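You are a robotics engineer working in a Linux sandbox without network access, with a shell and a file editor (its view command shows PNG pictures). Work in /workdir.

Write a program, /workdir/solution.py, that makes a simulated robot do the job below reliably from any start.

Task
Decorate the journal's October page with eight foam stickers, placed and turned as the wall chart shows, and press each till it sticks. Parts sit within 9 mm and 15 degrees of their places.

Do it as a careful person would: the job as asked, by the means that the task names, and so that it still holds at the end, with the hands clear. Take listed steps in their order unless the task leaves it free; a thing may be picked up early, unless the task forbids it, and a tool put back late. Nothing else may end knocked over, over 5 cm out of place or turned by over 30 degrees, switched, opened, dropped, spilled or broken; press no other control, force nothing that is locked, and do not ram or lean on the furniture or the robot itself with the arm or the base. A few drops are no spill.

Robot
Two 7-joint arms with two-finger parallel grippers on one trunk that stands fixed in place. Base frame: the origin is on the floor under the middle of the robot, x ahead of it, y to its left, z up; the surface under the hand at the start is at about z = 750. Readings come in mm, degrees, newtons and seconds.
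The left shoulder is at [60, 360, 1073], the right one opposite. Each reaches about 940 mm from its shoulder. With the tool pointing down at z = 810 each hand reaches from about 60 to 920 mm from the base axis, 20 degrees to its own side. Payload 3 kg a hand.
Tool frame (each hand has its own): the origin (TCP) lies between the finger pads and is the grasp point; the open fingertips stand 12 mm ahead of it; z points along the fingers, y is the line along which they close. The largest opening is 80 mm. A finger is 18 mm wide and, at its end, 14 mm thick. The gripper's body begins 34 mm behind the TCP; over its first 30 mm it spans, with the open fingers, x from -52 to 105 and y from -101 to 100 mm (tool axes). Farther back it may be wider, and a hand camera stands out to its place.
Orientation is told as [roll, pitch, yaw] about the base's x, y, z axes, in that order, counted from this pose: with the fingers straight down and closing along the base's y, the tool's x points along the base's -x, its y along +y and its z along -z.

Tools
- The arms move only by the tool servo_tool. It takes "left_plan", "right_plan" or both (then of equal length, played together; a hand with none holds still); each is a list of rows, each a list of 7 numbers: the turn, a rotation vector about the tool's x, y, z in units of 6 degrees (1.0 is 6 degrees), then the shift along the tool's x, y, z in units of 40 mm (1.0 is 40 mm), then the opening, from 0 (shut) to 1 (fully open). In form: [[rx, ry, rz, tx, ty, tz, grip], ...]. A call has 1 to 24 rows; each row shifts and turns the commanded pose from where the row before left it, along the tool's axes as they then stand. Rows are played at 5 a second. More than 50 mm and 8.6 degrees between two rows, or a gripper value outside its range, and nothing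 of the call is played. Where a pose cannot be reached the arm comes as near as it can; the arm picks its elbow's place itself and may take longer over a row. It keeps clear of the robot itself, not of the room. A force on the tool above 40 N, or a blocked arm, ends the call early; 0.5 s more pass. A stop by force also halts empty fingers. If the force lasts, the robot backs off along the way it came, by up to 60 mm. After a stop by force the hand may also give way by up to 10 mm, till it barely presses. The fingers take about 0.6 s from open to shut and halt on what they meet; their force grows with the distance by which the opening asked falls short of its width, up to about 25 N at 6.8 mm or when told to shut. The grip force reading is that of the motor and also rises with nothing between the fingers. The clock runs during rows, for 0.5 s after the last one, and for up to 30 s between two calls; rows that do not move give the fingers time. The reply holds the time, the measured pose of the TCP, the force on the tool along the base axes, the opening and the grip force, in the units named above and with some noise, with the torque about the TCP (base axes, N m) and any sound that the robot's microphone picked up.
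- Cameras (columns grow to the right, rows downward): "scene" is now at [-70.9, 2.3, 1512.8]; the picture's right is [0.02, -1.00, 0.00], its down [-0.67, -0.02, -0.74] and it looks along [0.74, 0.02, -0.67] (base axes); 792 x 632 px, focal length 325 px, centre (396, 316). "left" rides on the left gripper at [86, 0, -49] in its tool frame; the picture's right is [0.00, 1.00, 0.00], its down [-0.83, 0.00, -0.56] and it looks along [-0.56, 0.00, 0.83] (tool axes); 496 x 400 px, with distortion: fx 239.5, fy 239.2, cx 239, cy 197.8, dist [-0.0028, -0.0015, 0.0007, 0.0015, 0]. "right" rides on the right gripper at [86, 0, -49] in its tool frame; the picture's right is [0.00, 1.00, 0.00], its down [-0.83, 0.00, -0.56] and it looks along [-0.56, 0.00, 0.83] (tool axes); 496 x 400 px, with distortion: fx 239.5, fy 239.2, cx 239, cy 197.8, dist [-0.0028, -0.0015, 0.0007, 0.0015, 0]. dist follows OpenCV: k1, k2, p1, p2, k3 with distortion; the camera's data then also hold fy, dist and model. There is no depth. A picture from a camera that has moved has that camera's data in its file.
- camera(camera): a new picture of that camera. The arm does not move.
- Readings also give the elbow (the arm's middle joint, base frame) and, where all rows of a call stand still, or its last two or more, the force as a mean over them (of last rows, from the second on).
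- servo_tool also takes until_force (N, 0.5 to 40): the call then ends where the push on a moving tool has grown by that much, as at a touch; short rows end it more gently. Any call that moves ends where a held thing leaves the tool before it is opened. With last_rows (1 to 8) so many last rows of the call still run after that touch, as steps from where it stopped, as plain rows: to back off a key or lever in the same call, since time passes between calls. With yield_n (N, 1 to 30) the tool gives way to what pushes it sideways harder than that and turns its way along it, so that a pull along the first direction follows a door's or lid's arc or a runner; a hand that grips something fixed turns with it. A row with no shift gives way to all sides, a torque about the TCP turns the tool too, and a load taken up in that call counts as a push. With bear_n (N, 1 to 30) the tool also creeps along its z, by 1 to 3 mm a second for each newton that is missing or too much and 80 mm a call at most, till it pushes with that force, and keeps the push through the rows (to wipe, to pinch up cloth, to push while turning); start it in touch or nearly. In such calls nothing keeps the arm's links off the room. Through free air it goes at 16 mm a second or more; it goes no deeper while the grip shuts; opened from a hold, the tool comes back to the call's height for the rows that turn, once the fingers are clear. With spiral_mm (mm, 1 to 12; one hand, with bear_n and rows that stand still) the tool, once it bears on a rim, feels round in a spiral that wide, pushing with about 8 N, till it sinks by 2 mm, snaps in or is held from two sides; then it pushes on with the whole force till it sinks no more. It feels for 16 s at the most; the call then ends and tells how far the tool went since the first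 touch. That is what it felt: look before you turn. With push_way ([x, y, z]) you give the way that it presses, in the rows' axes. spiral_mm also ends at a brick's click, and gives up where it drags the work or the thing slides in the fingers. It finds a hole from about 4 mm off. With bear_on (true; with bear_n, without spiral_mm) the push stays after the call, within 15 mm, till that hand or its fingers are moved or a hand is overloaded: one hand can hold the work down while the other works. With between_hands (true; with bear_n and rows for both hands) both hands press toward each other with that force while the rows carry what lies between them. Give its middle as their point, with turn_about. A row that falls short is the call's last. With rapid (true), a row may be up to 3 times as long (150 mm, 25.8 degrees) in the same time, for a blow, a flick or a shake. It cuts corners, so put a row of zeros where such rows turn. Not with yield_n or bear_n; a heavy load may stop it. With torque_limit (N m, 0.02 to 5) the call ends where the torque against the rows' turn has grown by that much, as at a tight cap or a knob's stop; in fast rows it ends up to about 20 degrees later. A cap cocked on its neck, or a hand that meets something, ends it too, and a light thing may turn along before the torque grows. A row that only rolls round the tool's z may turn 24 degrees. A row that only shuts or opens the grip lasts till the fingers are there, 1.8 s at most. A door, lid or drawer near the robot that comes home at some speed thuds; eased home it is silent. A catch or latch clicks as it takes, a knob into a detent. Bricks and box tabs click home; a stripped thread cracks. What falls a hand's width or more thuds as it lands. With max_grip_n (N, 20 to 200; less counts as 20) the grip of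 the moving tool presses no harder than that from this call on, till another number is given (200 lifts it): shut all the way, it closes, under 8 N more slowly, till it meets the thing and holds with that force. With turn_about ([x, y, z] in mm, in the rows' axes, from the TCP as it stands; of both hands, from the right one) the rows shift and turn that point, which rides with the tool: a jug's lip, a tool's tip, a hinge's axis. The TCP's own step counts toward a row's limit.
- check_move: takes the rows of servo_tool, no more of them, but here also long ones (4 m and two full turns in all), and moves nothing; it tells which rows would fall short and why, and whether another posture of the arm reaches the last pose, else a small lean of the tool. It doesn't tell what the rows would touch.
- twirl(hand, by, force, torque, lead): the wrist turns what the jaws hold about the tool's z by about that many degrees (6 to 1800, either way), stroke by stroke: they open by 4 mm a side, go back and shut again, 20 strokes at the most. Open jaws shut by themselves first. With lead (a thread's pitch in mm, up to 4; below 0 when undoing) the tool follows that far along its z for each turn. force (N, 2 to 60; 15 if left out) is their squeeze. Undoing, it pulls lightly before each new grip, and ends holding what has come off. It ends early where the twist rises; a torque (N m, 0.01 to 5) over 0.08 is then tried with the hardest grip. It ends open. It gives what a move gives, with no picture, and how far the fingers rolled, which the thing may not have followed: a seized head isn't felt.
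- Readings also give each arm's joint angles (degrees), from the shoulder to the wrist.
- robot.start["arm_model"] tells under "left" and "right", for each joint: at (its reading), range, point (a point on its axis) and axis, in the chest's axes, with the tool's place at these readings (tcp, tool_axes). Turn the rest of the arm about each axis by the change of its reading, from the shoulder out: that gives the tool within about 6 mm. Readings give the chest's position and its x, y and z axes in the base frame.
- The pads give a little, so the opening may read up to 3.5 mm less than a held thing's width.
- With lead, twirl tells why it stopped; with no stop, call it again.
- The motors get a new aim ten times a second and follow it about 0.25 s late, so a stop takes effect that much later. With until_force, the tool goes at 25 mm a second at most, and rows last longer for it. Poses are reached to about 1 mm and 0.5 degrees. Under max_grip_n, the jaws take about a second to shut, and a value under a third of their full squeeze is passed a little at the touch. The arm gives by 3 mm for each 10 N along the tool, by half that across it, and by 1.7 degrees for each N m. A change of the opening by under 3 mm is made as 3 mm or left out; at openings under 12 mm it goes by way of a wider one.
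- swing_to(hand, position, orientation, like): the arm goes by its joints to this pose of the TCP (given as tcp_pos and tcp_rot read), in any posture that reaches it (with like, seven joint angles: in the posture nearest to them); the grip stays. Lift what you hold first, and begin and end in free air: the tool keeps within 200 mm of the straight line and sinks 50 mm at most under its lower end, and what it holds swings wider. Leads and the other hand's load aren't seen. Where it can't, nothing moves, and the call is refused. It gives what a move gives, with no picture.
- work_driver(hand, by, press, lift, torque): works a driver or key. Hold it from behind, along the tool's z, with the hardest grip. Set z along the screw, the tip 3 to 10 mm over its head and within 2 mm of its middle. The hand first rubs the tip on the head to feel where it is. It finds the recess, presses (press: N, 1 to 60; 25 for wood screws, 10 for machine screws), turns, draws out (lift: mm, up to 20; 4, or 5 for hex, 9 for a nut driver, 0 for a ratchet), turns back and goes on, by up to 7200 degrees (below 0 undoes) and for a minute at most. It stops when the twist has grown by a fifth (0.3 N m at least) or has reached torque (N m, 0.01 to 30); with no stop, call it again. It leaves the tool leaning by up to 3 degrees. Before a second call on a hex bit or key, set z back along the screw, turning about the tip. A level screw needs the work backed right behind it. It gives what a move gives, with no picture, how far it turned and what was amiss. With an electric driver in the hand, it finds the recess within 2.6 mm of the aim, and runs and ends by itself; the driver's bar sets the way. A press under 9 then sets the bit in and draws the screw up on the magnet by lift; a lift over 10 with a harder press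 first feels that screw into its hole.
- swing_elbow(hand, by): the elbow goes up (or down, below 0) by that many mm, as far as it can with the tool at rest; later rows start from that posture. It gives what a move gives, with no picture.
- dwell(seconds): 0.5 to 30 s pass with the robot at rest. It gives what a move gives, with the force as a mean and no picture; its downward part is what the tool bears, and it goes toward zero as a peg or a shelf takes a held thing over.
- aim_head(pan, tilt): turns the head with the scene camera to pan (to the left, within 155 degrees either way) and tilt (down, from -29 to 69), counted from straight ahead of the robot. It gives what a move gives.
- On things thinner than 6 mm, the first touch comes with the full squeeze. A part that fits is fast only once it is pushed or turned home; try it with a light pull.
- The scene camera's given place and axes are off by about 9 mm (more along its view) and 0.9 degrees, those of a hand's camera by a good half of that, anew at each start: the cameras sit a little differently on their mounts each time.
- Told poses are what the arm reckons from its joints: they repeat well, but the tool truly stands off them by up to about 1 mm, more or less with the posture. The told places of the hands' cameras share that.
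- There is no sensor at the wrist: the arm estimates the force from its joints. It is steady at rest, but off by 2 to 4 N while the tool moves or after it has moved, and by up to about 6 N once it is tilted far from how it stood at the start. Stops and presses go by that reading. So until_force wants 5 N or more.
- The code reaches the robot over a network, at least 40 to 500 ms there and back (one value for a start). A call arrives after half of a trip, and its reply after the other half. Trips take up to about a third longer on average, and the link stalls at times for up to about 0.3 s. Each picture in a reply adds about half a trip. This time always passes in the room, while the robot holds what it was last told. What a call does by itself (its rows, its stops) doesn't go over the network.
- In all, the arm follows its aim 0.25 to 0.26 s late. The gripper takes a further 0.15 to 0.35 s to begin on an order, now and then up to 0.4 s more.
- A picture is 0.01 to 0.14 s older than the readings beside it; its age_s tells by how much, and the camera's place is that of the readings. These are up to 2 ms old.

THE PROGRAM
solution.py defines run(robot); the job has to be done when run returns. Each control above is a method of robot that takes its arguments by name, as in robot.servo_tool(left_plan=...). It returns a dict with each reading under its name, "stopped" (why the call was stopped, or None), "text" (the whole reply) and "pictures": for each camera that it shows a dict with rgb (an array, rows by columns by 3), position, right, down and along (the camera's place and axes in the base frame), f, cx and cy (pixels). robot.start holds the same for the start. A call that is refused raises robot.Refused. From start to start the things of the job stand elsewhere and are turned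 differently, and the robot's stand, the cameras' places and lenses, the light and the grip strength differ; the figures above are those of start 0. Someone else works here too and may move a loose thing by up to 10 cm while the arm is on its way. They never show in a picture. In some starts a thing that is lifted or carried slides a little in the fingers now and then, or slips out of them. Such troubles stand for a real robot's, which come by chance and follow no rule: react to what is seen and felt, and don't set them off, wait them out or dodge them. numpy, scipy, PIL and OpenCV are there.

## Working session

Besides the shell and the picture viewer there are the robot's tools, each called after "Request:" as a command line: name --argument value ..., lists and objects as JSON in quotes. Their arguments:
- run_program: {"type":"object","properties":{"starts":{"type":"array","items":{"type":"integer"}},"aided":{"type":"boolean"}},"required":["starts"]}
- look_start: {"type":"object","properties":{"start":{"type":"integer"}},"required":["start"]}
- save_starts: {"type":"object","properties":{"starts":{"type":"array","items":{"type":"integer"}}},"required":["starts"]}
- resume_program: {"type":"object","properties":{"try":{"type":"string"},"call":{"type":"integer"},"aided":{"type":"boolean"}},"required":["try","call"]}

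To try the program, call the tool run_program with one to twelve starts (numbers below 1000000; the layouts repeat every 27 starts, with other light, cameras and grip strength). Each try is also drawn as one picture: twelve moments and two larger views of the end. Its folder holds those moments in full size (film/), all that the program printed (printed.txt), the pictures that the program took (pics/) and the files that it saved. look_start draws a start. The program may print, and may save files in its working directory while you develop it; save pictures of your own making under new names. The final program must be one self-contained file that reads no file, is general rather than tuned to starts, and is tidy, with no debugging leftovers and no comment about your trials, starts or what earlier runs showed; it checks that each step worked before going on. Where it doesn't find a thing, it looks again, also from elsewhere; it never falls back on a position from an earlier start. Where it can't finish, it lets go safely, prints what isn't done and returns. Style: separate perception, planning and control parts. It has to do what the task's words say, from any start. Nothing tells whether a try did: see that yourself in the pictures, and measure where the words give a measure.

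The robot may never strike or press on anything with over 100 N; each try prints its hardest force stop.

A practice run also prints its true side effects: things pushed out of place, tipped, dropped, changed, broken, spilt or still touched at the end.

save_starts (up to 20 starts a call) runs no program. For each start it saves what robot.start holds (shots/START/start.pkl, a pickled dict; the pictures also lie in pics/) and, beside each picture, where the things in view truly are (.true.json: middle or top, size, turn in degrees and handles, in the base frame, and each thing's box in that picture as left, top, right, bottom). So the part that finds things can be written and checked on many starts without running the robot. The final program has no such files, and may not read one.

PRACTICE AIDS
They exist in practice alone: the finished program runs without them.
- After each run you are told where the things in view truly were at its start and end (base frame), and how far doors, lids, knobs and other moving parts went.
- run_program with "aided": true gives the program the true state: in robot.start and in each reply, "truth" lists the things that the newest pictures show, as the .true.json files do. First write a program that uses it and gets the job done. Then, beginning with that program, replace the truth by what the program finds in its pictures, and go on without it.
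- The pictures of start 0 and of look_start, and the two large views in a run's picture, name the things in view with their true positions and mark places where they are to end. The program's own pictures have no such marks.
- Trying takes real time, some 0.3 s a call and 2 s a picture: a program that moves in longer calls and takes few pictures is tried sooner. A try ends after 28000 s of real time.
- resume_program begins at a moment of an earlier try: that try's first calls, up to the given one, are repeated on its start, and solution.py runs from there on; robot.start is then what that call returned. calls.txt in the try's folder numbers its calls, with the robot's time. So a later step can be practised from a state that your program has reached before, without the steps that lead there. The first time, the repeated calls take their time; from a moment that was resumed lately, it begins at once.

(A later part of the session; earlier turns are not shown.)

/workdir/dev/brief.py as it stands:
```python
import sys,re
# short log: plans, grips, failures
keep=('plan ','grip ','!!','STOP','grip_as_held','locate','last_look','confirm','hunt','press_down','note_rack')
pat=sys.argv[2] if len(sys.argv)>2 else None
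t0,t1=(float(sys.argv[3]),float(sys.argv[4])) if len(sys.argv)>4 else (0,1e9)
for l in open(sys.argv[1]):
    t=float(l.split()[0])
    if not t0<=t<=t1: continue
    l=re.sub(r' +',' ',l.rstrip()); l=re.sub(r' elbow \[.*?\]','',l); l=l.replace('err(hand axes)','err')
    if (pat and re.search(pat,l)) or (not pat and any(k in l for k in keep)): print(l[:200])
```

```bash
cd /workdir && sed -n 1,345p parts/p8*
```

```text
# ---------------------------------------------------------------------------------------------
# The job
# ---------------------------------------------------------------------------------------------

HOVER = 35.0                  # height over a sticker of the last look before touching it
CLOSE_ENOUGH = (4.0, 6.0)     # offset and turn at which a sticker is left where it lies
GOOD_ENOUGH = (6.0, 10.0)     # the same, once it has been moved several times
TOLERANCE = (9.0, 15.0)
PRESS_FORCE, PRESS_SECONDS = 9.0, 2.0
LEAST_LEAN = 12.0             # a sticker that seems to lean less is handled as a level one
CLEAR_COST = 25.0             # a dearer move would bring the fingers onto something
MOVES_IN_A_ROW, MOST_MOVES, MOST_VAIN_HUNTS = 5, 14, 3    # for each sticker
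ROUNDS = 4


def within(offset, limits):
    return offset[0] <= limits[0] and offset[1] <= limits[1]


class Desk:
    """What is known of the things on the desk."""

    def __init__(self, obstacles, page):
        self.obstacles, self.page = obstacles, page
        self.places = {}     # of the stickers, where they were last seen or let go
        self.rack = None

    def on_page(self, place, margin=0.0):
        over = np.all(np.abs(self.page.inward(place.xy)) < PAGE_SIZE / 2 + margin)
        return over and place.z < RAIL_Z

    def page_moved_to(self, page):
        for sticker, place in self.places.items():
            if self.on_page(place):
                self.places[sticker] = page.carrying(place.relative_to(self.page))
        self.page = page

    def rack_moved(self, seen):
        """Follow the rack after some of the untouched stickers on it, and those after the rack."""
        self.rack.follow(seen)
        for sticker, home in self.rack.homes.items():
            self.places[sticker] = seen.get(sticker, self.rack.place.carrying(home))

    def settled(self, sticker, place):
        """A roughly measured place, corrected by what the sticker must be resting on."""
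        if place.lean < LEAST_LEAN:
            place = Place(*place[:4])
        grounds = [TABLE_Z, PAGE_Z if self.on_page(place, 20.0) else RACK_FLOOR_Z, RAIL_Z]
        error = min(sticker.lowest_at(place) - np.array(grounds), key=abs)
        return place._replace(z=place.z - error) if abs(error) < 3.3 + 0.1 * place.lean else place

    def gripping_place(self, sticker):
        """Where the fingers go for a sticker: for a leaning one, well down toward its foot."""
        place = self.places[sticker]
        if not place.lean:
            return place
        xy = self.rack.beside_rails(place.xy, 14.0) if self.rack.covers(place.xy) else place.xy
        normal = place.tipping[:, 2]
        face_z = place.z - normal[:2] @ (xy - place.xy) / normal[2]
        return Place(*xy, max(sticker.lowest_at(place) + THICKNESS, face_z - 8.0), *place[3:])

    def around(self, handled):
        """What is in the way when a sticker is handled."""
        spine = PAGE_SIZE[1] / 2
        facing_page = grid(np.arange(-105.0, 106.0, 3.0), np.arange(spine + 1, spine + 40, 4.0))
        this_page = grid(np.linspace(-0.5, 0.5, 53), np.linspace(-0.5, 0.5, 35)) * PAGE_SIZE
        points = [self.rack.tops(),
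                  at_height(self.page.outward(this_page.reshape(-1, 2)), self.page.z),
                  at_height(self.page.outward(facing_page.reshape(-1, 2)), self.page.z + 8.0)]
        for sticker, place in self.places.items():
            if sticker is not handled:
                rings = np.r_[sticker.outline[::3], 0.5 * sticker.outline[::12]]
                points.append(place.on_face(turned(rings, place.turn)))
        return Surroundings(self.obstacles, np.concatenate(points))

    def raised_things(self, handled):
        clutter = self.around(handled).clutter
        return clutter[np.abs(clutter[:, 2] - self.page.z) > 1.0, :2]

    def goal_is_free(self, sticker):
        room = np.float32(self.page.carrying(sticker.goal).outward(sticker.face.outline))
        return not any(cv2.intersectConvexConvex(room, np.float32(place.outward(other.outline)))[0]
                       for other, place in self.places.items() if other is not sticker)

    def bare_spots(self, sticker):
        """Points of the table before the journal where no other sticker lies."""
        spots = grid(-PAGE_SIZE[0] / 2 - np.array([70.0, 130.0]), [0.0, -60.0, 60.0])
        spots = self.page.outward(spots.reshape(-1, 2))
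        room = cKDTree(self.raised_things(sticker)).query(spots)[0]
        return spots[room >= min(50.0, room.max())]

    def resting_places(self, sticker, lettering):
        """Free places on the page where a sticker can be laid to be gripped anew."""
        spots = grid(np.arange(-80.0, 81.0, 8.0), np.arange(-44.0, 45.0, 8.0)).reshape(-1, 2)
        taken = np.r_[self.page.inward(self.raised_things(sticker)), lettering.points[::20]]
        room = cKDTree(taken).query(spots)[0] - np.linalg.norm(sticker.outline, axis=1).max()
        room = np.minimum(room, 8.0) - 0.01 * np.linalg.norm(spots - [-50, -20], axis=1)
        chosen = []
        for spot in spots[np.argsort(-room)[:np.sum(room > -2.0)]]:
            if all(np.linalg.norm(spot - other) > 35 for other in chosen):
                chosen.append(spot)
        return [self.page.carrying(Place(*spot, THICKNESS, turn))
                for spot in chosen[:4] for turn in (0, 30, -30, 60, -60, 90, -90, 135, -135, 180)]


def places_to_look(middle):
    """A point, then points around it, the nearest first."""
    offsets = grid(*[170.0 * np.arange(-3, 4)] * 2).reshape(-1, 2)
    points = middle + offsets[np.argsort(np.linalg.norm(offsets, axis=1), kind="stable")]
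    return [point for point in points if 380 < point[0] < 950 and abs(point[1]) < 500]


class Job:
    def __init__(self, robot):
        self.arms = {hand: Arm(robot, hand) for hand in HANDS}
        self.working = None
        self.desk = self.lettering = None
        self.stickers = []
        self.penalties = defaultdict(float)    # sticker's side -> added costs of its grips
        self.lost = set()      # stickers whose place and height must be found anew
        self.ways = {}         # sticker -> points that it was carried over, the last first
        self.moves, self.vain_hunts = Counter(), Counter()
        self.placed, self.pressed = set(), set()
        self.troubles = {}

    # --- moving ---

    def go(self, arm, pose, pace=40.0):
        arm.follow(plan_route(arm.hand, arm.pose, pose, self.desk.obstacles, arm.holding), pace)

    def travel(self, hand, pose):
        """Take an empty hand to a pose, with the other one out of the way."""
        arm = self.arms[hand]
        if self.working != hand or arm.wound_up:
            self.park()
        self.working = hand
        try:
            self.go(arm, pose)
        except OutOfReach:
            self.park()
            self.working = hand
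            self.go(arm, pose)
        return arm

    def park(self):
        """Take the working hand aside, and unwind its arm there."""
        arm = self.arms.get(self.working)
        if arm is None:
            return
        try:
            self.go(arm, PARKED[arm.hand])
        except OutOfReach:
            if np.linalg.norm(arm.pose[:3] - PARKED[arm.hand][:3]) > 100.0:
                raise
        if arm.wound_up or np.linalg.norm(arm.pose - PARKED[arm.hand]) > 5.0:
            arm.swing_home()
        self.working = None

    def with_change_of_arm(self, hand, cost):
        return cost + (0.0 if hand == self.working else 0.7)

    def overview(self, point, z, distance):
        """A steep view of a point of the desk by the better placed arm; None if out of reach."""
        plans = {hand: plan_view(hand, np.r_[point, z], distance, self.desk.obstacles, arm.pose)
                 for hand, arm in self.arms.items()}
        hand = min(HANDS, key=lambda hand: self.with_change_of_arm(hand, plans[hand][0]))
        cost, pose = plans[hand]
        if not np.isfinite(cost):
            return None
        self.arms[hand].set_opening(FULL_OPENING)
        try:
            return self.travel(hand, pose).look()
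        except OutOfReach:
            return None

    # --- getting ready ---

    def face_wall(self, arm):
        """Yield views of the wall ahead from several places."""
        side = np.sign(SHOULDER[arm.hand][1])
        for x, y, z in ((680, 250, 1100), (680, 80, 1100), (640, 420, 1100), (600, 200, 1220),
                        (660, 330, 1040), (620, 130, 1040), (600, 500, 1160)):
            arm.follow([np.array([x, side * y, z, 0.0, CAMERA_SLANT - 90.0])])
            yield arm.look()

    def calibrate(self, arm):
        """Measure how the camera sits, from views that show each pad against the bare wall."""
        arm.set_opening(FULL_OPENING)
        marks = {}
        for view in self.face_wall(arm):
            marks = {side: pad_marks(view, side) or marks.get(side) for side in (-1, 1)}
            mount = measure_mount(view, marks) if all(marks.values()) else None
            if mount is not None:
                arm.mount = mount
                return
        raise Failure(f"the {arm.hand} camera doesn't show the finger pads")

    def study_chart(self, arm):
        """Find the chart, judge its distance from two views, and read it from close by."""
        for far in self.face_wall(arm):
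            far_corners = find_chart_frame(far)
            if far_corners is None:
                continue
            closer = 70.0 * unit(far.rays(far_corners).mean(0))
            arm.follow([raised(arm.pose + np.r_[closer, 0, 0], 20.0)])
            near = arm.look()
            near_corners = find_chart_frame(near)
            if near_corners is None:
                continue
            frame = triangulate([far, near], [far_corners, near_corners])
            distance = max(np.ptp(frame[:, 2]) * near.lens[1, 1] / 250.0, 220.0)
            for farther, aside in ((1.0, 0.0), (1.1, 50.0), (1.25, -50.0)):
                eye = frame.mean(0) + [-farther * distance, aside, 0.23 * farther * distance]
                pose = np.r_[eye - arm.axes @ CAMERA_AT, arm.pose[3:]]
                if np.isfinite(reach_costs(arm.hand, pose[None])[0]):
                    arm.follow([pose])
                    view = arm.look()
                    corners = find_chart_frame(view)
                    chart = None if corners is None else read_chart(view, corners)
                    if chart:
                        return chart
        return None

    def scan(self, arm, point):
        """A view of the desk around a point from well above, and the stereo points in it."""
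        middle = aimed_poses(np.r_[point, TABLE_Z], 390.0, [0.0], [10.0])[0]
        views = []
        for step in ((0, 0), (0, 40), (-40, 0), (0, -40), (40, 0)):
            arm.follow([middle + np.r_[step, 0, 0, 0]])
            views.append(arm.look())
        return views[0], stereo_points(views)

    def prepare(self):
        for arm in self.arms.values():
            arm.follow([raised(arm.pose, max(1050.0 - arm.pose[2], 0.0)), PARKED[arm.hand]])
        chart, scans = None, []
        for hand, point in (("left", (640, 180)), ("right", (700, -120))):
            arm = self.arms[hand]
            self.calibrate(arm)
            chart = chart or self.study_chart(arm)
            scans.append(self.scan(arm, point))
            arm.follow([PARKED[hand]])
        if not chart:
            raise Failure("the wall chart couldn't be read")
        self.stickers, self.lettering = chart
        views, points = zip(*scans)
        ahead = views[0].on_level([views[0].lens[:2, 2]], PAGE_Z)[0]
        self.desk = Desk(Obstacles(np.concatenate(points)), Place(*ahead, PAGE_Z, 0.0))
        if not self.note_page(views[0], reach=220.0):
            self.see_page()
        self.find_rack(views[::-1])

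    def stickers_around(self, point):
        """The places of the stickers that lie at the rails' height around a point."""
        places = {}
        for distance in (240.0, 290.0, 200.0):
            view = self.overview(point, RAIL_Z, distance)
            for sticker in self.stickers if view else ():
                seen = sticker.pattern.search(view, Place(*point, RAIL_Z + THICKNESS, 0.0), 140)
                if seen and seen.score > sticker.pattern.sure_score:
                    places[sticker] = seen.place
            if len(places) in (0, STICKER_COUNT):
                break
            point = np.mean([place.xy for place in places.values()], 0)
        return places

    def find_rack(self, views):
        """Note where the stickers lie on the first green thing that carries most of them."""
        middle = np.mean([view.eye[:2] for view in views], 0)
        others = (self.overview(point, RAIL_Z, 330.0) for point in places_to_look(middle))
        for view in filter(None, chain(views, others)):
            for patch in green_patches(view):
                places = self.stickers_around(patch)
                if len(places) > STICKER_COUNT // 2:
                    self.desk.rack = Rack(places)
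                    self.lost = set(self.stickers) - set(places)
                    self.desk.places = places | dict.fromkeys(self.lost, self.desk.rack.place)
                    return
        raise Failure("the rack with the stickers wasn't found")

    # --- looking ---

    def note_page(self, view, reach=130.0):
        page = self.desk.page
        seen = (self.lettering.search(view, page, 15, 8) if reach < 200 else None) \
            or self.lettering.search(view, page, reach, 45)
        if seen:
            self.desk.page_moved_to(seen.place)
        return bool(seen)

    def see_page(self):
        """Measure the page's place; returns a view of the whole page."""
        for point in places_to_look(self.desk.page.xy):
            view = self.overview(point, PAGE_Z, 240.0)
            if view and self.note_page(view):
                if np.linalg.norm(self.desk.page.xy - point) < 25:
                    return view
                return self.see_page()
        raise Failure("the October page wasn't found")

    def note_rack(self, view, rack):
        """Look for the untouched stickers on a rack at this place, and follow it if they show."""
        homes = self.desk.rack.homes
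        found = {sticker: sticker.pattern.search(view, rack.carrying(home), 20, 30)
                 for sticker, home in homes.items()}
        seen = {sticker: sighting.place for sticker, sighting in found.items() if sighting}
        if len(seen) > len(homes) / 2:
            self.desk.rack_moved(seen)

    def locate(self, sticker):
        """Measure a sticker's place, and that of the page or rack that it lies on."""
        desk = self.desk
        if desk.on_page(desk.places[sticker], margin=10.0):
            view = self.see_page()
        else:
            view = self.overview(desk.places[sticker].xy, desk.places[sticker].z, 220.0)
            if view:
                self.note_rack(view, desk.rack.place)
        seen = None
        if view and sticker not in self.lost:
            seen = sticker.pattern.search(view, desk.places[sticker], 10, 30)
        if seen:
            desk.places[sticker] = seen.place
        else:
            self.find_again(sticker)
        return desk.places[sticker]

    def find_again(self, sticker):
        """Find a lost sticker; if it moved along with the rack, follow the rack too."""
        desk = self.desk
        self.lost.add(sticker)
        place, view = self.hunt(sticker)
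        self.lost.discard(sticker)
        home = desk.rack.homes.get(sticker)
        if home and place.z > RAIL_Z and place.lean < LEAST_LEAN:
            self.note_rack(view, place.carrying(Place(0, 0, 0, 0).relative_to(home)))
        desk.places[sticker] = desk.settled(sticker, place)
        if home and not within(place.offset_from(desk.rack.place.carrying(home)), (4.0, 8.0)):
            del desk.rack.homes[sticker]

    def hunt(self, sticker):
        """Look for a sticker along its last way and all around; returns its place and a view."""
        desk, last = self.desk, self.desk.places[sticker].xy
```

```bash
cd /workdir && sed -n 346,700p parts/p8*
```

```text
        if self.vain_hunts[sticker] >= MOST_VAIN_HUNTS:
            raise Impasse("it wasn't found")
        likely = [*self.ways.get(sticker, []), last, desk.rack.place.xy, desk.page.xy]
        visited = []
        for point in chain(likely, places_to_look(last)):
            # The sticker sheets beyond the journal show the same pictures.
            if desk.page.inward(point)[1] > PAGE_SIZE[1] / 2 or any(
                    np.linalg.norm(point - other) < 80 for other in visited):
                continue
            visited.append(point)
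            view = self.overview(point, PAGE_Z, 260.0 - 30.0 * self.vain_hunts[sticker])
            if view is None:
                continue
            planes = [Place(*point, (RAIL_Z + PAGE_Z) / 2, 0.0)]
            if np.linalg.norm(point - desk.rack.place.xy) < 130:
                planes += desk.rack.slopes()
            for side in (sticker.face, sticker.back):
                found = filter(None, (side.pattern.search(view, plane, 120) for plane in planes))
                for seen in sorted(found, key=lambda seen: -seen.score)[:2]:
                    place = self.confirm(side.pattern, seen.place)
                    if place:
                        sticker.up = side
                        return place, view
        self.vain_hunts[sticker] += 1
        raise Impasse("it wasn't found")

    def confirm(self, pattern, place):
        """A sticker's place, height and lean from two near views, or None if it isn't there."""
        first = self.overview(place.xy, np.clip(place.z, TABLE_Z, RAIL_Z), 180.0)
        if first is None:
            return None
        arm = self.arms[self.working]
        poses = arm.pose + np.outer([40.0, -40.0], np.r_[heading(arm.pose[3] + 90.0), 0, 0, 0])
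        self.go(arm, poses[pose_costs(arm.hand, poses, self.desk.obstacles).argmin()])
        views = [first, arm.look()]
        found = [pattern.search(view, place, 30, 30, leniency=0.15) for view in views]
        if not all(found):
            return None
        pixels = [[view.pixels(np.array(seen.place[:3]))] for view, seen in zip(views, found)]
        start = Place(*triangulate(views, pixels)[0], *found[0].place[3:])
        place, score = pattern.refine(views, start, free=Place._fields)
        plausible = TABLE_Z - 2 < place.z < RAIL_Z + 40
        return place if plausible and score > pattern.sure_score else None

    def last_look(self, arm, sticker, limits):
        """From just above a sticker, measure its place once more."""
        expected = self.desk.places[sticker]
        seen = sticker.pattern.search(arm.look(), expected, 12, 30)
        if not (seen and within(seen.place.offset_from(expected), limits)):
            self.lost.add(sticker)
            raise Failure("it wasn't where it had been seen")
        return seen.place

    # --- handling ---

    def plan_move(self, sticker, most_cost):
        """The grip for a sticker's next move, and the resting place if the move ends at one."""
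        desk, grips = self.desk, grip_contacts(sticker.up).copy()
        source, around = desk.gripping_place(sticker), desk.around(sticker)
        grips.span += 0.2 * source.lean
        at_source = {hand: self.with_change_of_arm(hand, self.penalties[sticker.up])
                     + picking_costs(hand, grips, source, around) for hand in HANDS}
        if sticker.up is sticker.back:
            at_end = dict.fromkeys(HANDS, toppling_costs(grips))
        elif desk.goal_is_free(sticker):
            goal = desk.page.carrying(sticker.goal)
            at_end = {hand: laying_costs(hand, grips, goal, around) for hand in HANDS}
        else:
            raise Impasse("another sticker lies in its place")
        rests = desk.resting_places(sticker, self.lettering)
        return plan_transfer(grips, at_source, at_end, rests, around, most_cost)

    def discourage(self, side, grip, by):
        """Make like grips less welcome, should the sticker need moving again."""
        grips = grip_contacts(side)
        alike = np.abs(wrapped(2 * (grips.yaw - grip.yaw))) < 20
        self.penalties[side] += by * alike * (1 + 0.5 * (grips.tilt == grip.tilt))

    def transfer(self, sticker, most_cost):
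        """Move a sticker a step on: to its goal, onto its back, or to where that can be done."""
        desk = self.desk
        (_, hand, grip), rest = self.plan_move(sticker, most_cost)
        end_on_page = rest.relative_to(desk.page) if rest else sticker.goal
        if on_rail(desk.places[sticker]) and not (grip.depth or self.arms[hand].touches):
            self.feel_page(hand, sticker)
        self.moves[sticker] += 1
        self.discourage(sticker.up, grip, 0.4)
        self.ways.pop(sticker, None)
        self.pressed.clear()    # the fingers may brush any of them loose
        try:
            arm = self.pick(hand, sticker, grip)
        except Failure:
            self.discourage(sticker.up, grip, 1.2)
            raise
        arm.trail = [arm.pose]
        try:
            arm.follow([raised(arm.pose, 12.0 + grip.depth)], pace=4.0)
            if sticker.up is sticker.back and not rest:
                self.topple(arm, sticker, grip)
            else:
                self.lay(arm, sticker, grip, end_on_page)
        except Failure:
            desk.places[sticker] = Place(*arm.pose[:2], TABLE_Z + THICKNESS, 0.0)
            self.ways[sticker] = subdivided([*arm.trail, arm.pose], 20.0, 360.0)[::-1, :2]
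            raise

    def feel_page(self, hand, sticker):
        """Touch the page at a free place, so that the hand can then skim closely over a rail."""
        for rest in self.desk.resting_places(sticker, self.lettering):
            pose = within_twist(hand, np.array([*rest.xy, PAGE_Z + TIP_REACH, rest.turn, 0.0]))
            if pose_costs(hand, pose[None], self.desk.obstacles)[0] < 1.0:
                arm = self.travel(hand, raised(pose, HOVER))
                arm.set_opening(15.0)
                arm.set_down(pose)
                arm.follow([raised(pose, HOVER)])
                return

    def pick(self, hand, sticker, grip):
        desk = self.desk
        hover = contact_poses(hand, grip, desk.gripping_place(sticker))
        height = HOVER - min(grip.tilt, 0) + 0.4 * desk.places[sticker].lean
        arm = self.travel(hand, raised(hover, height))
        arm.set_opening(grip.span + 2 * PICK_PLAY)
        desk.places[sticker] = self.last_look(arm, sticker, (7.0, 12.0))
        # From here on, a step that goes wrong may leave the sticker anywhere.
        desk.rack.homes.pop(sticker, None)
        self.lost.add(sticker)
        place = desk.gripping_place(sticker)
        pose = contact_poses(hand, grip, place)
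        if on_rail(place):
            arm.feel_down(raised(pose, arm.touch_height - (grip.depth or -0.7)), 11.0)
        else:
            arm.set_down(pose, 4.0 if desk.on_page(place) and not place.lean else 28.0)
        if arm.pose[2] > pose[2] + arm.touch_height + THICKNESS - 1.5:
            raise Failure("a finger came down on something")
        if not arm.grip(grip.width, SQUASH if grip.depth else 0.75 * SQUASH):
            raise Failure("the fingers didn't get hold of it")
        return arm

    def carry(self, arm, pose):
        """Take a held sticker to a pose."""
        if arm.holding:
            self.go(arm, pose, pace=25.0)
        if not arm.holding:
            raise Failure("it slipped out of the fingers")

    def grip_as_held(self, arm, sticker, grip):
        """The grip as the camera shows it now; as it was, if the sticker doesn't show clearly."""
        hand = hand_place(arm.pose)
        turn = hand.turn - grip.yaw
        expected = Place(*(hand.xy - turned([grip.x, grip.y], turn)),
                         hand.z - tip_depth(grip.tilt) + THICKNESS + grip.depth, turn)
        squash = np.clip(arm.opening / grip.width, 0.7, 1.0)
        seen = grip.tilt > -15 and sticker.pattern.search(arm.look(), expected, 10, 36, squash)
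        if not seen:
            return grip
        held, relative = grip.copy(), hand.relative_to(seen.place)
        held.x, held.y, held.yaw = relative.x, relative.y, relative.turn
        return held

    def topple(self, arm, sticker, grip):
        """Tip a held sticker past upright, low over the bare table, and let it fall on its back."""
        pose = plan_toppling(arm.hand, self.desk.bare_spots(sticker), self.desk.obstacles)
        self.carry(arm, np.r_[pose[:4], grip.tilt])
        try:
            arm.follow([pose])
            arm.set_opening(grip.span + 2 * PICK_PLAY)
        finally:
            arm.follow([np.r_[raised(pose, 10.0)[:4], 0.0]])
        self.desk.places[sticker] = Place(*pose[:2], TABLE_Z + THICKNESS, 0.0)

    def lay(self, arm, sticker, grip, end_on_page):
        """Carry a held sticker to a place on the page, and let go of it there."""
        desk, hand = self.desk, arm.hand
        laying = contact_poses(hand, grip, desk.page.carrying(end_on_page))
        for distance in (115.0, 200.0):
            cost, pose = plan_view(hand, np.r_[desk.page.xy, PAGE_Z], distance, desk.obstacles,
                                   laying, steadiness=3.0)
            if np.isfinite(cost):
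                self.carry(arm, pose)
                if self.note_page(arm.look()):
                    break
        around, grips = desk.around(sticker), np.rec.array([tuple(grip)], CONTACT)
        for end in [desk.page.carrying(end_on_page), *desk.resting_places(sticker, self.lettering)]:
            if np.isfinite(laying_costs(hand, grips, end, around)[0]):
                break
        else:
            raise Failure("there is no place to lay it with this grip")
        self.carry(arm, raised(contact_poses(hand, grip, end), 15.0))
        held = self.grip_as_held(arm, sticker, grip)
        if np.isfinite(pose_costs(hand, contact_poses(hand, held, end)[None], desk.obstacles)[0]):
            grip = held
        pose = contact_poses(hand, grip, end)
        lift = LIFTS[release_costs(grips, pose[None], around).argmin()]
        if lift:
            arm.feel_down(raised(pose, arm.touch_height + lift), 4.0)
        else:
            arm.set_down(pose)
        arm.set_opening(grip.span + 2 * RELEASE_PLAY)
        desk.places[sticker] = end
        self.lost.discard(sticker)
        arm.follow([raised(arm.pose, 10.0)], pace=5.0)
        arm.set_opening(arm.asked_opening + 12.0)    # in case it still hangs on a pad
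        arm.follow([raised(arm.pose, 12.0)], pace=12.0)

    def press(self, sticker):
        """Press a sticker onto the page with the shut fingertips."""
        place, contacts, costs = self.desk.places[sticker], press_contacts(), {}
        for hand, arm in self.arms.items():
            poses = raised(contact_poses(hand, contacts, place), THICKNESS)
            costs[hand] = (self.with_change_of_arm(hand, contacts.cost)
                           + pose_costs(hand, poses, self.desk.obstacles)
                           + 0.002 * np.abs(poses[:, 3] - arm.pose[3]))
        cost, hand, contact = cheapest(costs, contacts)
        if not np.isfinite(cost):
            raise Failure("the fingers can't get at it")
        hover = raised(contact_poses(hand, contact, place), HOVER - min(contact.tilt, 0))
        arm = self.travel(hand, hover)
        place = self.last_look(arm, sticker, (6.0, 10.0))
        arm.set_opening(0.0)
        top = raised(contact_poses(hand, contact, place), THICKNESS)
        if arm.press_down(top, PRESS_FORCE, PRESS_SECONDS) < 0.8 * PRESS_FORCE:
            raise Failure("it wasn't pressed hard enough")

    # --- the steps of the job ---

    def offset(self, sticker):
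        """How far a sticker is from its goal, by what was last seen."""
        return self.desk.places[sticker].offset_from(self.desk.page.carrying(sticker.goal))

    def lies_at_goal(self, sticker, limits):
        flat = sticker.up is sticker.face and not self.desk.places[sticker].lean
        return flat and within(self.offset(sticker), limits)

    def give_up_step(self, sticker, failure):
        self.troubles[sticker] = str(failure)
        self.let_go()

    def bring_to_goal(self, sticker, most_cost):
        """Look and move a sticker in turn, until it is seen to lie at its goal."""
        for moves_left in range(MOVES_IN_A_ROW, -1, -1):
            try:
                self.locate(sticker)
                limits = CLOSE_ENOUGH if self.moves[sticker] < 3 else GOOD_ENOUGH
                if self.lies_at_goal(sticker, limits):
                    self.placed.add(sticker)
                    return
                if not moves_left or self.moves[sticker] >= MOST_MOVES:
                    raise Impasse("it couldn't be brought to its place")
                self.transfer(sticker, most_cost)
            except Failure as failure:
                self.give_up_step(sticker, failure)
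                if isinstance(failure, Impasse):
                    return

    def fasten(self, sticker):
        """Press a placed sticker; after a press that didn't work, look for it and press anew."""
        for attempt in range(3):
            try:
                if attempt:
                    self.locate(sticker)
                if self.lies_at_goal(sticker, TOLERANCE):
                    self.press(sticker)
                    self.pressed.add(sticker)
                return
            except Failure as failure:
                self.give_up_step(sticker, failure)

    def inspect(self):
        """Look at the page, and strike off the stickers that aren't at their goals any more."""
        for sticker in [sticker for sticker in self.stickers if sticker in self.placed]:
            try:
                self.locate(sticker)
                if not self.lies_at_goal(sticker, np.add(GOOD_ENOUGH, 1.0)):
                    raise Failure("it was shifted from its place")
            except Failure as failure:
                self.troubles[sticker] = str(failure)
                self.placed.discard(sticker)
                self.pressed.discard(sticker)

    def decorate(self):
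        for _ in range(ROUNDS):
            for most_cost, sticker in product((CLEAR_COST, CLEAR_COST, np.inf), self.stickers):
                if sticker not in self.placed:
                    self.bring_to_goal(sticker, most_cost)
            for sticker in self.stickers:
                if sticker in self.placed - self.pressed:
                    self.fasten(sticker)
            self.inspect()
            if len(self.pressed) == len(self.stickers):
                return

    def let_go(self):
        """Free the working hand: set down what it holds, and lift it off the desk."""
        arm = self.arms.get(self.working)
        if arm is None:
            return
        if arm.holding:
            arm.shift(DOWN * (arm.pose[2] - TABLE_Z), 3.0, rest=0, until_force=6.0)
            arm.shift(-DOWN, 1.0)
        if arm.asked_opening > 0.0:
            arm.set_opening(max(arm.asked_opening, arm.opening) + SQUASH + 2 * RELEASE_PLAY)
        arm.shift(-DOWN * max(CARRY_Z - arm.pose[2], 0.0), 10.0)

    def withdraw(self):
        self.let_go()
        self.park()

    def report(self):
        for sticker in self.stickers:
            if sticker in self.pressed:
                distance, turn = self.offset(sticker)
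                print(f"Done: {sticker.name}, off by {distance:.1f} mm and {turn:.0f} degrees.")
            else:
                trouble = self.troubles.get(sticker, "it wasn't placed and pressed")
                print(f"Not done: {sticker.name}: {trouble}.")


def run(robot):
    job = Job(robot)
    try:
        job.prepare()
        job.decorate()
    except Failure as failure:
        print(f"The job was given up: {failure}.")
    try:
        job.withdraw()
    except Failure as failure:
        print(f"The hands couldn't be parked: {failure}.")
    job.report()
```

```bash
cd /workdir && cat dev/debug.py dev/e16.py dev/fin.py dev/knock.py; cat dev/sum.sh; ls runs; ls runs/025* | head -30
```

```text
# ---- development logging ----
import pickle, time, traceback
_LOG = open('log.txt', 'w')
_S = {'t': 0.0, 'truth': {}, 'fresh': {}, 'n': 0, 'depth': 0, 'job': None, 'calls': 0}
_NAMES = ['ice cream', 'donut', 'ice lolly', 'macaron', 'strawberry', 'cupcake', 'cheesecake', 'chocolate cake']
np.set_printoptions(linewidth=200, suppress=True, precision=1)
def _log(*a):
    print('%6.1f c%-4d' % (_S['t'], _S['calls']), '  ' * _S['depth'], *a, file=_LOG, flush=True)
def _name(k):
    j = _S['job']
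    return _NAMES[j.stickers.index(k)] if j and k in j.stickers else '?'
def _fmt(v):
    if isinstance(v, Sticker): return _name(v)
    if isinstance(v, Place): return '(%.1f %.1f %.1f %.1f' % tuple(v[:4]) + (' lean %.0f %.0f)' % v[4:] if v.lean else ')')
    if isinstance(v, Arm): return v.hand
    if isinstance(v, np.record): return '<x%.1f y%.1f yaw%.0f t%.0f d%.1f o%.1f w%.1f c%.1f>' % tuple(v)
    if isinstance(v, np.recarray): return 'contacts'
    if isinstance(v, np.ndarray): return str(v) if v.size < 7 else 'arr'
    if isinstance(v, (float, np.floating)): return '%.2f' % v
    if isinstance(v, (tuple, list)): return '[' + ' '.join(map(_fmt, v[:8])) + ']'
    if isinstance(v, Pattern): return v.layer
    if isinstance(v, (View, Obstacles)): return type(v).__name__
    if isinstance(v, dict): return 'dict'
    return str(v)
def _trace(cls, name, enter=True, after=None):
    inner = getattr(cls, name)
    def outer(self, *a, **k):
        if enter: _log(name, *map(_fmt, a)); _S['depth'] += 1
        try:
            r = inner(self, *a, **k)
        except Exception as e:
            _log('!!', name, type(e).__name__, e); raise
        finally:
            if enter: _S['depth'] -= 1
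        if after: _log(' ' + name, *([] if enter else map(_fmt, a)), '->', _fmt(r), after(self, r, *a))
        return r
    setattr(cls, name, outer)
def _true(k, place):
    t = _S['fresh'].get('foam %s sticker' % _name(k))
    if not t: return ''
    if k.up is k.back or t['tilt'] > 90: return 'TRUE back %s yaw %s tilt %s' % (t['centre'], t['yaw'], t['tilt'])
    p = _tplace(k, t); a = _S['job'].arms[_S['job'].working]
    return 'TRUE %s tilt %s err(hand axes) %s %.0f' % (_fmt(p), t['tilt'], turned(place.xy - p.xy, -a.pose[3]), wrapped(place.turn - p.turn))
_DT = [-10, 0, 20, 0, 0, -20, 0, 20]
def _tplace(k, t):
    dt = _DT[_S['job'].stickers.index(k)]; o = turned(k.face.outline, dt)
    return Place(*(t['centre'][:2] - turned((o.min(0) + o.max(0)) / 2, t['yaw'] + 90)), t['centre'][2] + 2, wrapped(t['yaw'] + 90 + dt))
def _armstate(a): return '%s pose %s F %s open %.1f asked %.1f sq %.1f elbow %s' % (a.hand, a.pose, a.force, a.opening, a.asked_opening, a.squeeze, np.int32(a.joints))
for _n in ('prepare', 'bring_to_goal', 'fasten', 'inspect', 'transfer', 'pick', 'lay', 'press', 'let_go', 'withdraw', 'hunt', 'topple', 'feel_page'): _trace(Job, _n)
_trace(Job, 'calibrate', False, lambda s, r, a: '%s bias %s' % (np.round(a.mount, 2), a.biases[-1]))
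_trace(Job, 'locate', False, lambda s, r, k: 'off %s %s' % (_fmt(s.offset(k)), _true(k, r)))
_trace(Job, 'stickers_around', False, lambda s, r, p: len(r))
_trace(Job, 'confirm', False, lambda s, r, k, p: '')
_trace(Job, 'last_look', False, lambda s, r, a, k, l: _true(k, r))
_trace(Job, 'grip_as_held', False, lambda s, r, a, k, g: _true(k, hand_place(a.pose)))
_trace(Job, 'note_rack', False, lambda s, r, *a: '%s rails %s' % (_fmt(s.desk.rack.place), s.desk.rack.rails))
_trace(Job, 'note_page', False, lambda s, r, *a: '%s %s %s' % (s.working, _fmt(s.desk.page), [(t['centre'], t['yaw']) for n, t in _S['fresh'].items() if n == 'bullet journal']))
for _n in ('grip', 'press_down', 'feel_down', 'swing_home'): _trace(Arm, _n, False, lambda s, r, *a: _armstate(s))
_note, _look, _play, _init, _plan = Arm.note, Arm.look, Arm.play, Job.__init__, plan_transfer
def _n2(self, reply):
    _S['t'] = reply.get('t', _S['t']); _S['truth'].update({t['name']: t for t in reply.get('truth') or []}); _note(self, reply); self.elbow = reply[self.hand + '_elbow']
Arm.note = _n2
def _p2(self, steps, **o):
    _S['calls'] += -(-len(steps) // 24)
    r = _play(self, steps, **o)
    if r and 'as was asked' not in r: _log('STOP', r[:70], _armstate(self))
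    return r
Arm.play = _p2
def _l2(self):
    _S['calls'] += 1
    robot = self.robot
    class Tap:
        def camera(_, **k):
            r = robot.camera(**k); _S['fresh'] = {t['name']: t for t in r.get('truth') or []}; return r
    self.robot = Tap()
    try: v = _look(self)
    finally: self.robot = robot
    print(self.hand, self.biases[-1].round(2).tolist(), self.pose.round(0).tolist(), file=_BIAS, flush=True)
    return v
_BIAS = open('bias.txt', 'w')
Arm.look = _l2
def _i2(self, robot):
    _init(self, robot); _S['job'] = self
Job.__init__ = _i2
def plan_transfer(*a):
    r = _plan(*a); _log('plan', _fmt(r)); return r


def run(robot):
    job = Job(robot); job.prepare(); desk = job.desk; out = open('fin.txt', 'w')
    k = job.stickers[0]
    try:
        for off, dz in ((0, 0), (3, 0), (-3, 0), (0, 1.0), (0, -0.7)):
            job.locate(k)
            if not on_rail(desk.places[k]): break
            (_, hand, grip), rest = job.plan_move(k, np.inf)
            if not job.arms[hand].touches: job.feel_page(hand, k)
            g = grip.copy(); g.x += off * heading(g.yaw)[0]; g.y += off * heading(g.yaw)[1]
            arm = job.arms[hand]; keep = list(arm.touches); arm.touches = [arm.touch_height + dz]
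            print(hand[0], 'y%.0f t%.0f d%.1f' % (g.yaw, g.tilt, g.depth), 'off', off, dz, end=' ', file=out, flush=True)
            try: job.pick(hand, k, g)
            finally: arm.touches = keep
            at = arm.pose.copy(); sq = arm.squeeze
            arm.follow([raised(at, 12.0 + g.depth)], pace=4.0); job.grip_as_held(arm, k, g)
            print('sq %.1f %.1f' % (sq, arm.squeeze), end=' | ', file=out, flush=True)
            arm.follow([raised(at, 0.3)], pace=3.0); arm.set_opening(g.span + 2 * PICK_PLAY); arm.follow([raised(at, 30)], pace=6.0)
            job.lost.discard(k)
    except Failure as f:
        print('FAIL', f, end=' ', file=out); job.let_go()
    print(file=out, flush=True)
    seed = int(abs(robot.start['left_tcp_pos'][0]) * 10)
    for i in np.random.default_rng(seed).permutation([1, 2, 3, 4, 5, 6, 7])[:3]:
        k = job.stickers[i]; k.face, k.back = k.back, k.face; real = k.back
        try:
            for n in range(2):
                job.locate(k); job.transfer(k, np.inf)
                if k in job.lost: break
        except Failure as f:
            print(_name(k), 'first FAIL', f, file=out, flush=True); job.let_go()
        k.face, k.back = k.back, k.face; m = job.moves[k]
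        job.bring_to_goal(k, np.inf)
        print(_name(k), 'moves', m, job.moves[k] - m, k in job.placed, job.troubles.get(k, ''), end=' | ', file=out, flush=True)
    job.withdraw()

_run = run
def run(robot):
    _run(robot); job = _S['job']; out = open('fin.txt', 'w')
    print('t %.0f' % _S['t'], 'moves', [job.moves[k] for k in job.stickers], file=out, flush=True)
    try:
        slips, text = _knock(job, -1)
        print(text, ' '.join('%s %.1f' % (_name(k)[:5], np.linalg.norm(s[0])) for k, s in slips.items()), file=out, flush=True)
        job.see_page(); job.withdraw()
    except Exception as e:
        print('knock failed', repr(e), file=out, flush=True)

def _survey(job, pose):
    """page and stickers relative to it, from a fixed pose of the left hand"""
    arm = job.travel('left', pose); v = arm.look()
    if not job.note_page(v): return None
    out = {}
    for k in job.stickers:
        if job.desk.on_page(job.desk.places[k]):
            s = k.pattern.search(v, job.desk.places[k], 14, 30)
            if s: job.desk.places[k] = s.place; out[k] = s.place.relative_to(job.desk.page)
    return out

def _knock(job, sign, pace=45.0):
    """knock the journal along x; returns each sticker's slip"""
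    desk = job.desk; arm = job.arms['left']
    job.see_page(); arm.set_opening(80)
    def watch(): return aimed_poses(np.r_[desk.page.xy, PAGE_Z], 215.0, [0.0], [20.0])[0]
    before = _survey(job, watch()); p0 = desk.page
    start = desk.page.outward([-sign * (105 + 9 + 62), 55.0])
    at = np.r_[start, TABLE_Z + 12 + 2.0, 0.0, 0.0]
    job.travel('left', raised(at, 50)); arm.set_opening(0.0); arm.follow([raised(at, 10)]); arm.follow([at], 4.0)
    stop = arm.shift(np.r_[sign * 80.0 * heading(desk.page.turn), 0], pace, rest=0)
    arm.shift(np.r_[-sign * 8.0, 0, 0], 8); arm.shift(-DOWN * 50, 25); arm.set_opening(80)
    desk.page_moved_to(Place(p0.x + sign * 20, *p0[1:])); job.see_page()
    after = _survey(job, watch())
    slips = {k: (after[k].xy - before[k].xy, wrapped(after[k].turn - before[k].turn)) for k in before if k in after}
    return slips, 'page moved %s %.1f %s' % (desk.page.xy - p0.xy, desk.page.turn - p0.turn, stop or '')
#!/bin/bash
# sum.sh RUN : short summary of each try of a run
for d in /workdir/runs/$1_*; do echo "== ${d##*/} $(head -1 $d/fin.txt 2>/dev/null) | $(sed -n 2p $d/fin.txt 2>/dev/null | cut -c1-160)"; python3 /workdir/dev/brief.py $d/log.txt '!! (lay|pick|press|hunt|park|travel|plan|prepare|withdraw|let_go)|  hunt| hunt [a-z]+( [a-z]+)?$|swing' | cut -c1-${2:-110} | head -${3:-14}; done
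003_start3
004_start0
005_start0
006_start0
007_start0
008_start0
009_start0
010_start0
010_start10
010_start14
010_start19
010_start2
010_start21
010_start24
010_start28
010_start3
010_start6
010_start8
010_start9
011_start0
011_start19
011_start2
011_start21
011_start3
012_start0
013_start5
014_start44
014_start5
015_start0
015_start44
015_start5
016_start0
016_start2
016_start44
016_start5
017_start0
017_start44
017_start5
018_start0
018_start44
018_start5
019_start0
019_start2
019_start3
019_start6
020_start0
020_start2
020_start3
020_start6
021_start108
021_start99
022_start0
022_start2
023_start1001
023_start1002
023_start1003
023_start1004
024_start1005
024_start1006
024_start1007
024_start1008
024_start1009
024_start1010
024_start1011
024_start1012
024_start1013
024_start1014
024_start1015
024_start1016
025_start0
025_start10
025_start14
025_start21
025_start24
025_start3
025_start6
025_start9
runs/025_start0:
bias.txt
calls.txt
film
film.png
fin.txt
log.txt
pics
printed.txt
solution.py

runs/025_start10:
bias.txt
calls.txt
film
film.png
fin.txt
log.txt
pics
printed.txt
solution.py

runs/025_start14:
bias.txt
calls.txt
film
film.png
fin.txt
log.txt
pics
```

```bash
cd /workdir && for s in 3 21; do echo "== $s"; cat runs/025_start$s/fin.txt; echo; grep -n -E 'topple|STOP|!!' runs/025_start$s/log.txt | cut -c1-220 | head -40; done; ls runs/025_start3/film
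```

```text
== 3
r y60 t-25 d5.0 off 0 0 sq 4.1 4.6 | r y60 t-25 d5.0 off 3 0 sq 4.5 4.7 | r y60 t-25 d5.0 off -3 0 sq 3.6 3.6 | r y60 t-25 d5.0 off 0 1.0 sq 4.9 4.2 | r y60 t-25 d5.0 off 0 -0.7 sq 4.3 4.6 | 
strawberry moves 1 0 False it wasn't found | macaron moves 1 2 True  | ice lolly moves 1 0 False it wasn't found | 
30: 178.8 c86      STOP stopped in row 5 (right hand): the held thing left the tool; the comma right pose [ 881.1 -172.7  786.9   50.5  -25. ] F [-0.5 -1.5  1.3] open 35.9 asked 40.8 sq 14.6 elbow [-15  88  61  48 -56  4
57: 277.4 c127     topple right strawberry <x-1.0 y-5.3 yaw84 t-25 d7.5 o35.2 w32.0 c2.8>
61: 403.8 c181       !! hunt Impasse it wasn't found
62: 403.8 c181     !! locate Impasse it wasn't found
72: 431.4 c192     topple right macaron <x1.0 y0.1 yaw0 t-25 d0.0 o23.5 w23.5 c3.1>
84: 486.7 c215       topple right macaron <x1.0 y-0.1 yaw0 t-25 d0.0 o23.5 w23.5 c3.1>
109: 595.5 c262     topple right ice lolly <x1.1 y-1.1 yaw54 t-25 d5.0 o35.1 w32.1 c2.3>
114: 712.7 c314       !! hunt Impasse it wasn't found
115: 712.7 c314     !! locate Impasse it wasn't found
== 21
r y60 t-20 d7.5 off 0 0 sq 5.3 5.5 | r y60 t-20 d5.0 off 3 0 sq 4.5 5.5 | r y60 t-20 d7.5 off -3 0 sq 5.1 4.6 | r y60 t-20 d5.0 off 0 1.0 sq 5.3 5.8 | r y60 t-20 d5.0 off 0 -0.7 sq 4.9 5.2 | 
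ice lolly moves 2 1 False it wasn't found | cupcake moves 2 2 True it wasn't where it had been seen | strawberry moves 1 5 False it couldn't be brought to its place | 
56: 285.5 c127       STOP stopped in row 7 (right hand): the held thing left the tool; the comma right pose [751.2  39.8 787.5  83.1  -8.1] F [-1.7  1.6  0. ] open 26.0 asked 26.0 sq 1.2 elbow [ 15  70  24  53 -20  55 -4
69: 336.2 c151       STOP stopped in row 6 (left hand): the held thing left the tool; the comman left pose [543.1 261.5 772.9 -59.6 -25. ] F [-0.9  0.3  1.2] open 21.6 asked 22.9 sq 22.6 elbow [-40  39  34 140 -48  -3 -2
71: 339.7 c153     topple left ice lolly <x-1.1 y-0.0 yaw300 t-25 d0.0 o27.6 w27.4 c3.5>
83: 401.2 c177         !! pick Failure the fingers didn't get hold of it
84: 401.2 c177       !! transfer Failure the fingers didn't get hold of it
89: 556.0 c239       !! hunt Impasse it wasn't found
90: 556.0 c239     !! locate Impasse it wasn't found
112: 626.9 c271     topple left cupcake <x0.6 y-0.8 yaw288 t-25 d0.0 o30.5 w30.4 c3.7>
121: 682.3 c295         !! last_look Failure it wasn't where it had been seen
122: 682.3 c295         !! pick Failure it wasn't where it had been seen
123: 682.3 c295       !! transfer Failure it wasn't where it had been seen
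149: 781.3 c343     topple right strawberry <x0.6 y-3.9 yaw90 t-25 d7.5 o33.5 w30.5 c2.3>
158: 820.2 c361         !! last_look Failure it wasn't where it had been seen
159: 820.2 c361         !! pick Failure it wasn't where it had been seen
160: 820.2 c361       !! transfer Failure it wasn't where it had been seen
169: 841.5 c375         !! last_look Failure it wasn't where it had been seen
170: 841.5 c375         !! pick Failure it wasn't where it had been seen
171: 841.5 c375       !! transfer Failure it wasn't where it had been seen
180: 868.1 c391         !! last_look Failure it wasn't where it had been seen
181: 868.1 c391         !! pick Failure it wasn't where it had been seen
182: 868.1 c391       !! transfer Failure it wasn't where it had been seen
191: 892.2 c405         !! last_look Failure it wasn't where it had been seen
192: 892.2 c405         !! pick Failure it wasn't where it had been seen
193: 892.2 c405       !! transfer Failure it wasn't where it had been seen
202: 918.6 c421         !! last_look Failure it wasn't where it had been seen
203: 918.6 c421         !! pick Failure it wasn't where it had been seen
204: 918.6 c421       !! transfer Failure it wasn't where it had been seen
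00_0s.png
01_24s.png
02_48s.png
03_98s.png
04_125s.png
05_163s.png
06_208s.png
07_265s.png
08_336s.png
09_473s.png
10_586s.png
11_723s.png
```

View /workdir/runs/025_start3/film.png

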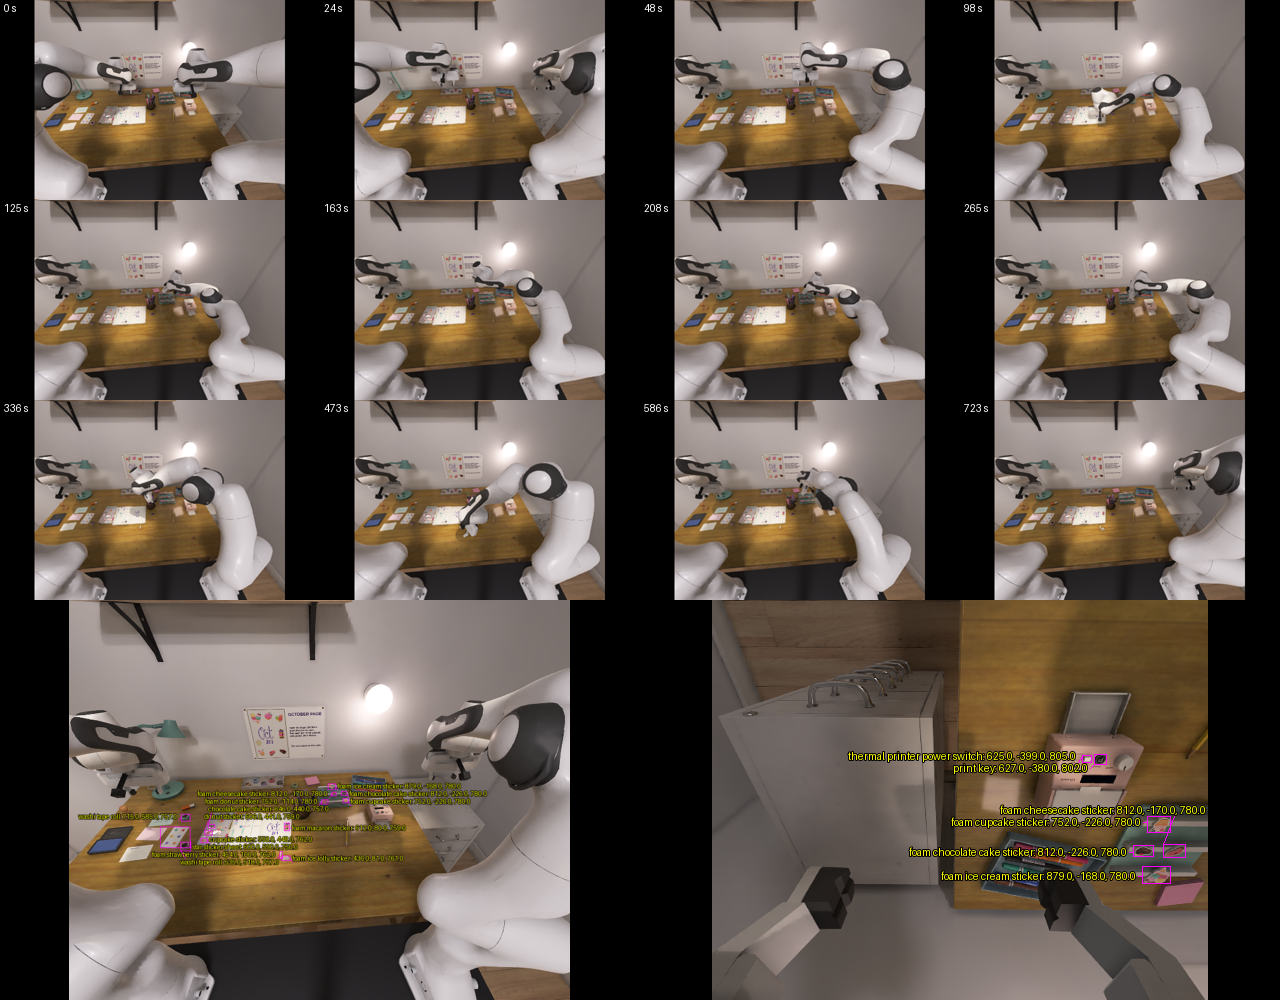

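```bash
cd /workdir && python3 -c "
from PIL import Image
import glob
for s in (3,21):
    fs=sorted(glob.glob(f'runs/025_start{s}/film/*.png'))[6:]
    ims=[Image.open(f) for f in fs]; print(ims[0].size, [f.split('/')[-1] for f in fs])
    W,H=ims[0].size
    crop=(int(W*.25),int(H*.33),int(W*.8),int(H*.75))
    cs=[i.crop(crop) for i in ims]; w,h=cs[0].size
    m=Image.new('RGB',(w*3,h*2))
    for i,c in enumerate(cs): m.paste(c,((i%3)*w,(i//3)*h))
    m.save(f'view/pens{s}.png')
"; sed -n 100,116p runs/025_start3/log.txt | cut -c1-250
```

```text
(640, 400) ['06_208s.png', '07_265s.png', '08_336s.png', '09_473s.png', '10_586s.png', '11_723s.png']
(640, 400) ['06_280s.png', '07_395s.png', '08_504s.png', '09_700s.png', '10_823s.png', '11_942s.png']
 569.5 c252      locate macaron -> (611.7 80.3 761.0 0.4) off [0.72 0.54] TRUE (610.6 79.9 761.0 1.0) tilt 0 err(hand axes) [0.7 0.9] -1
 578.3 c255    note_rack View (805.6 -161.9 778.0 0.8) -> None (806.2 -161.3 778.0 0.8) rails [-54.9   5.2  74.1]
 578.3 c255    locate ice lolly -> (810.7 -114.6 782.0 20.7) off [236.04 20.84] TRUE back [812.0, -114.0, 780.0] yaw -90.0 tilt 0
 578.3 c255   transfer ice lolly inf
 578.3 c255     plan [[4.48 right <x1.1 y-1.1 yaw54 t-25 d5.0 o35.1 w32.1 c2.3>] None]
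 578.3 c255     pick right ice lolly <x1.1 y-1.1 yaw54 t-25 d5.0 o35.1 w32.1 c2.3>
 585.9 c258        last_look right ice lolly [7.00 12.00] -> (811.1 -115.6 782.0 20.5) TRUE back [812.0, -114.0, 780.0] yaw -90.0 tilt 0
 590.8 c260        feel_down [ 812.6 -116.3  787.1   74.5  -25. ] 11.00 -> False right pose [ 813.1 -114.9  787.5   74.6  -24.8] F [ 0.2 -1.   1.2] open 43.7 asked 44.1 sq 0.1 elbow [ 27  63 -19  65  53  49 -89]
 593.5 c261        grip 32.13 6.00 -> True right pose [ 813.  -114.9  787.6   74.6  -24.8] F [ 0.3 -1.2  1.5] open 27.3 asked 26.1 sq 4.4 elbow [ 27  63 -19  65  53  49 -89]
 595.5 c262     topple right ice lolly <x1.1 y-1.1 yaw54 t-25 d5.0 o35.1 w32.1 c2.3>
 613.8 c268   bring_to_goal ice lolly inf
 618.2 c271      note_rack View (806.2 -161.3 778.0 0.8) -> None (806.2 -161.3 778.0 0.8) rails [-54.9   5.2  74.1]
 618.2 c271     hunt ice lolly
 653.2 c286        swing_home -> None right pose [ 584.8 -568.6 1029.2    0.2   -0.2] F [-1.4  0.2  0.7] open 80.1 asked 80.0 sq 0.1 elbow [-19   5  -2 118   0  56 -22]
 712.7 c314       !! hunt Impasse it wasn't found
 712.7 c314     !! locate Impasse it wasn't found
 712.7 c314     let_go
```

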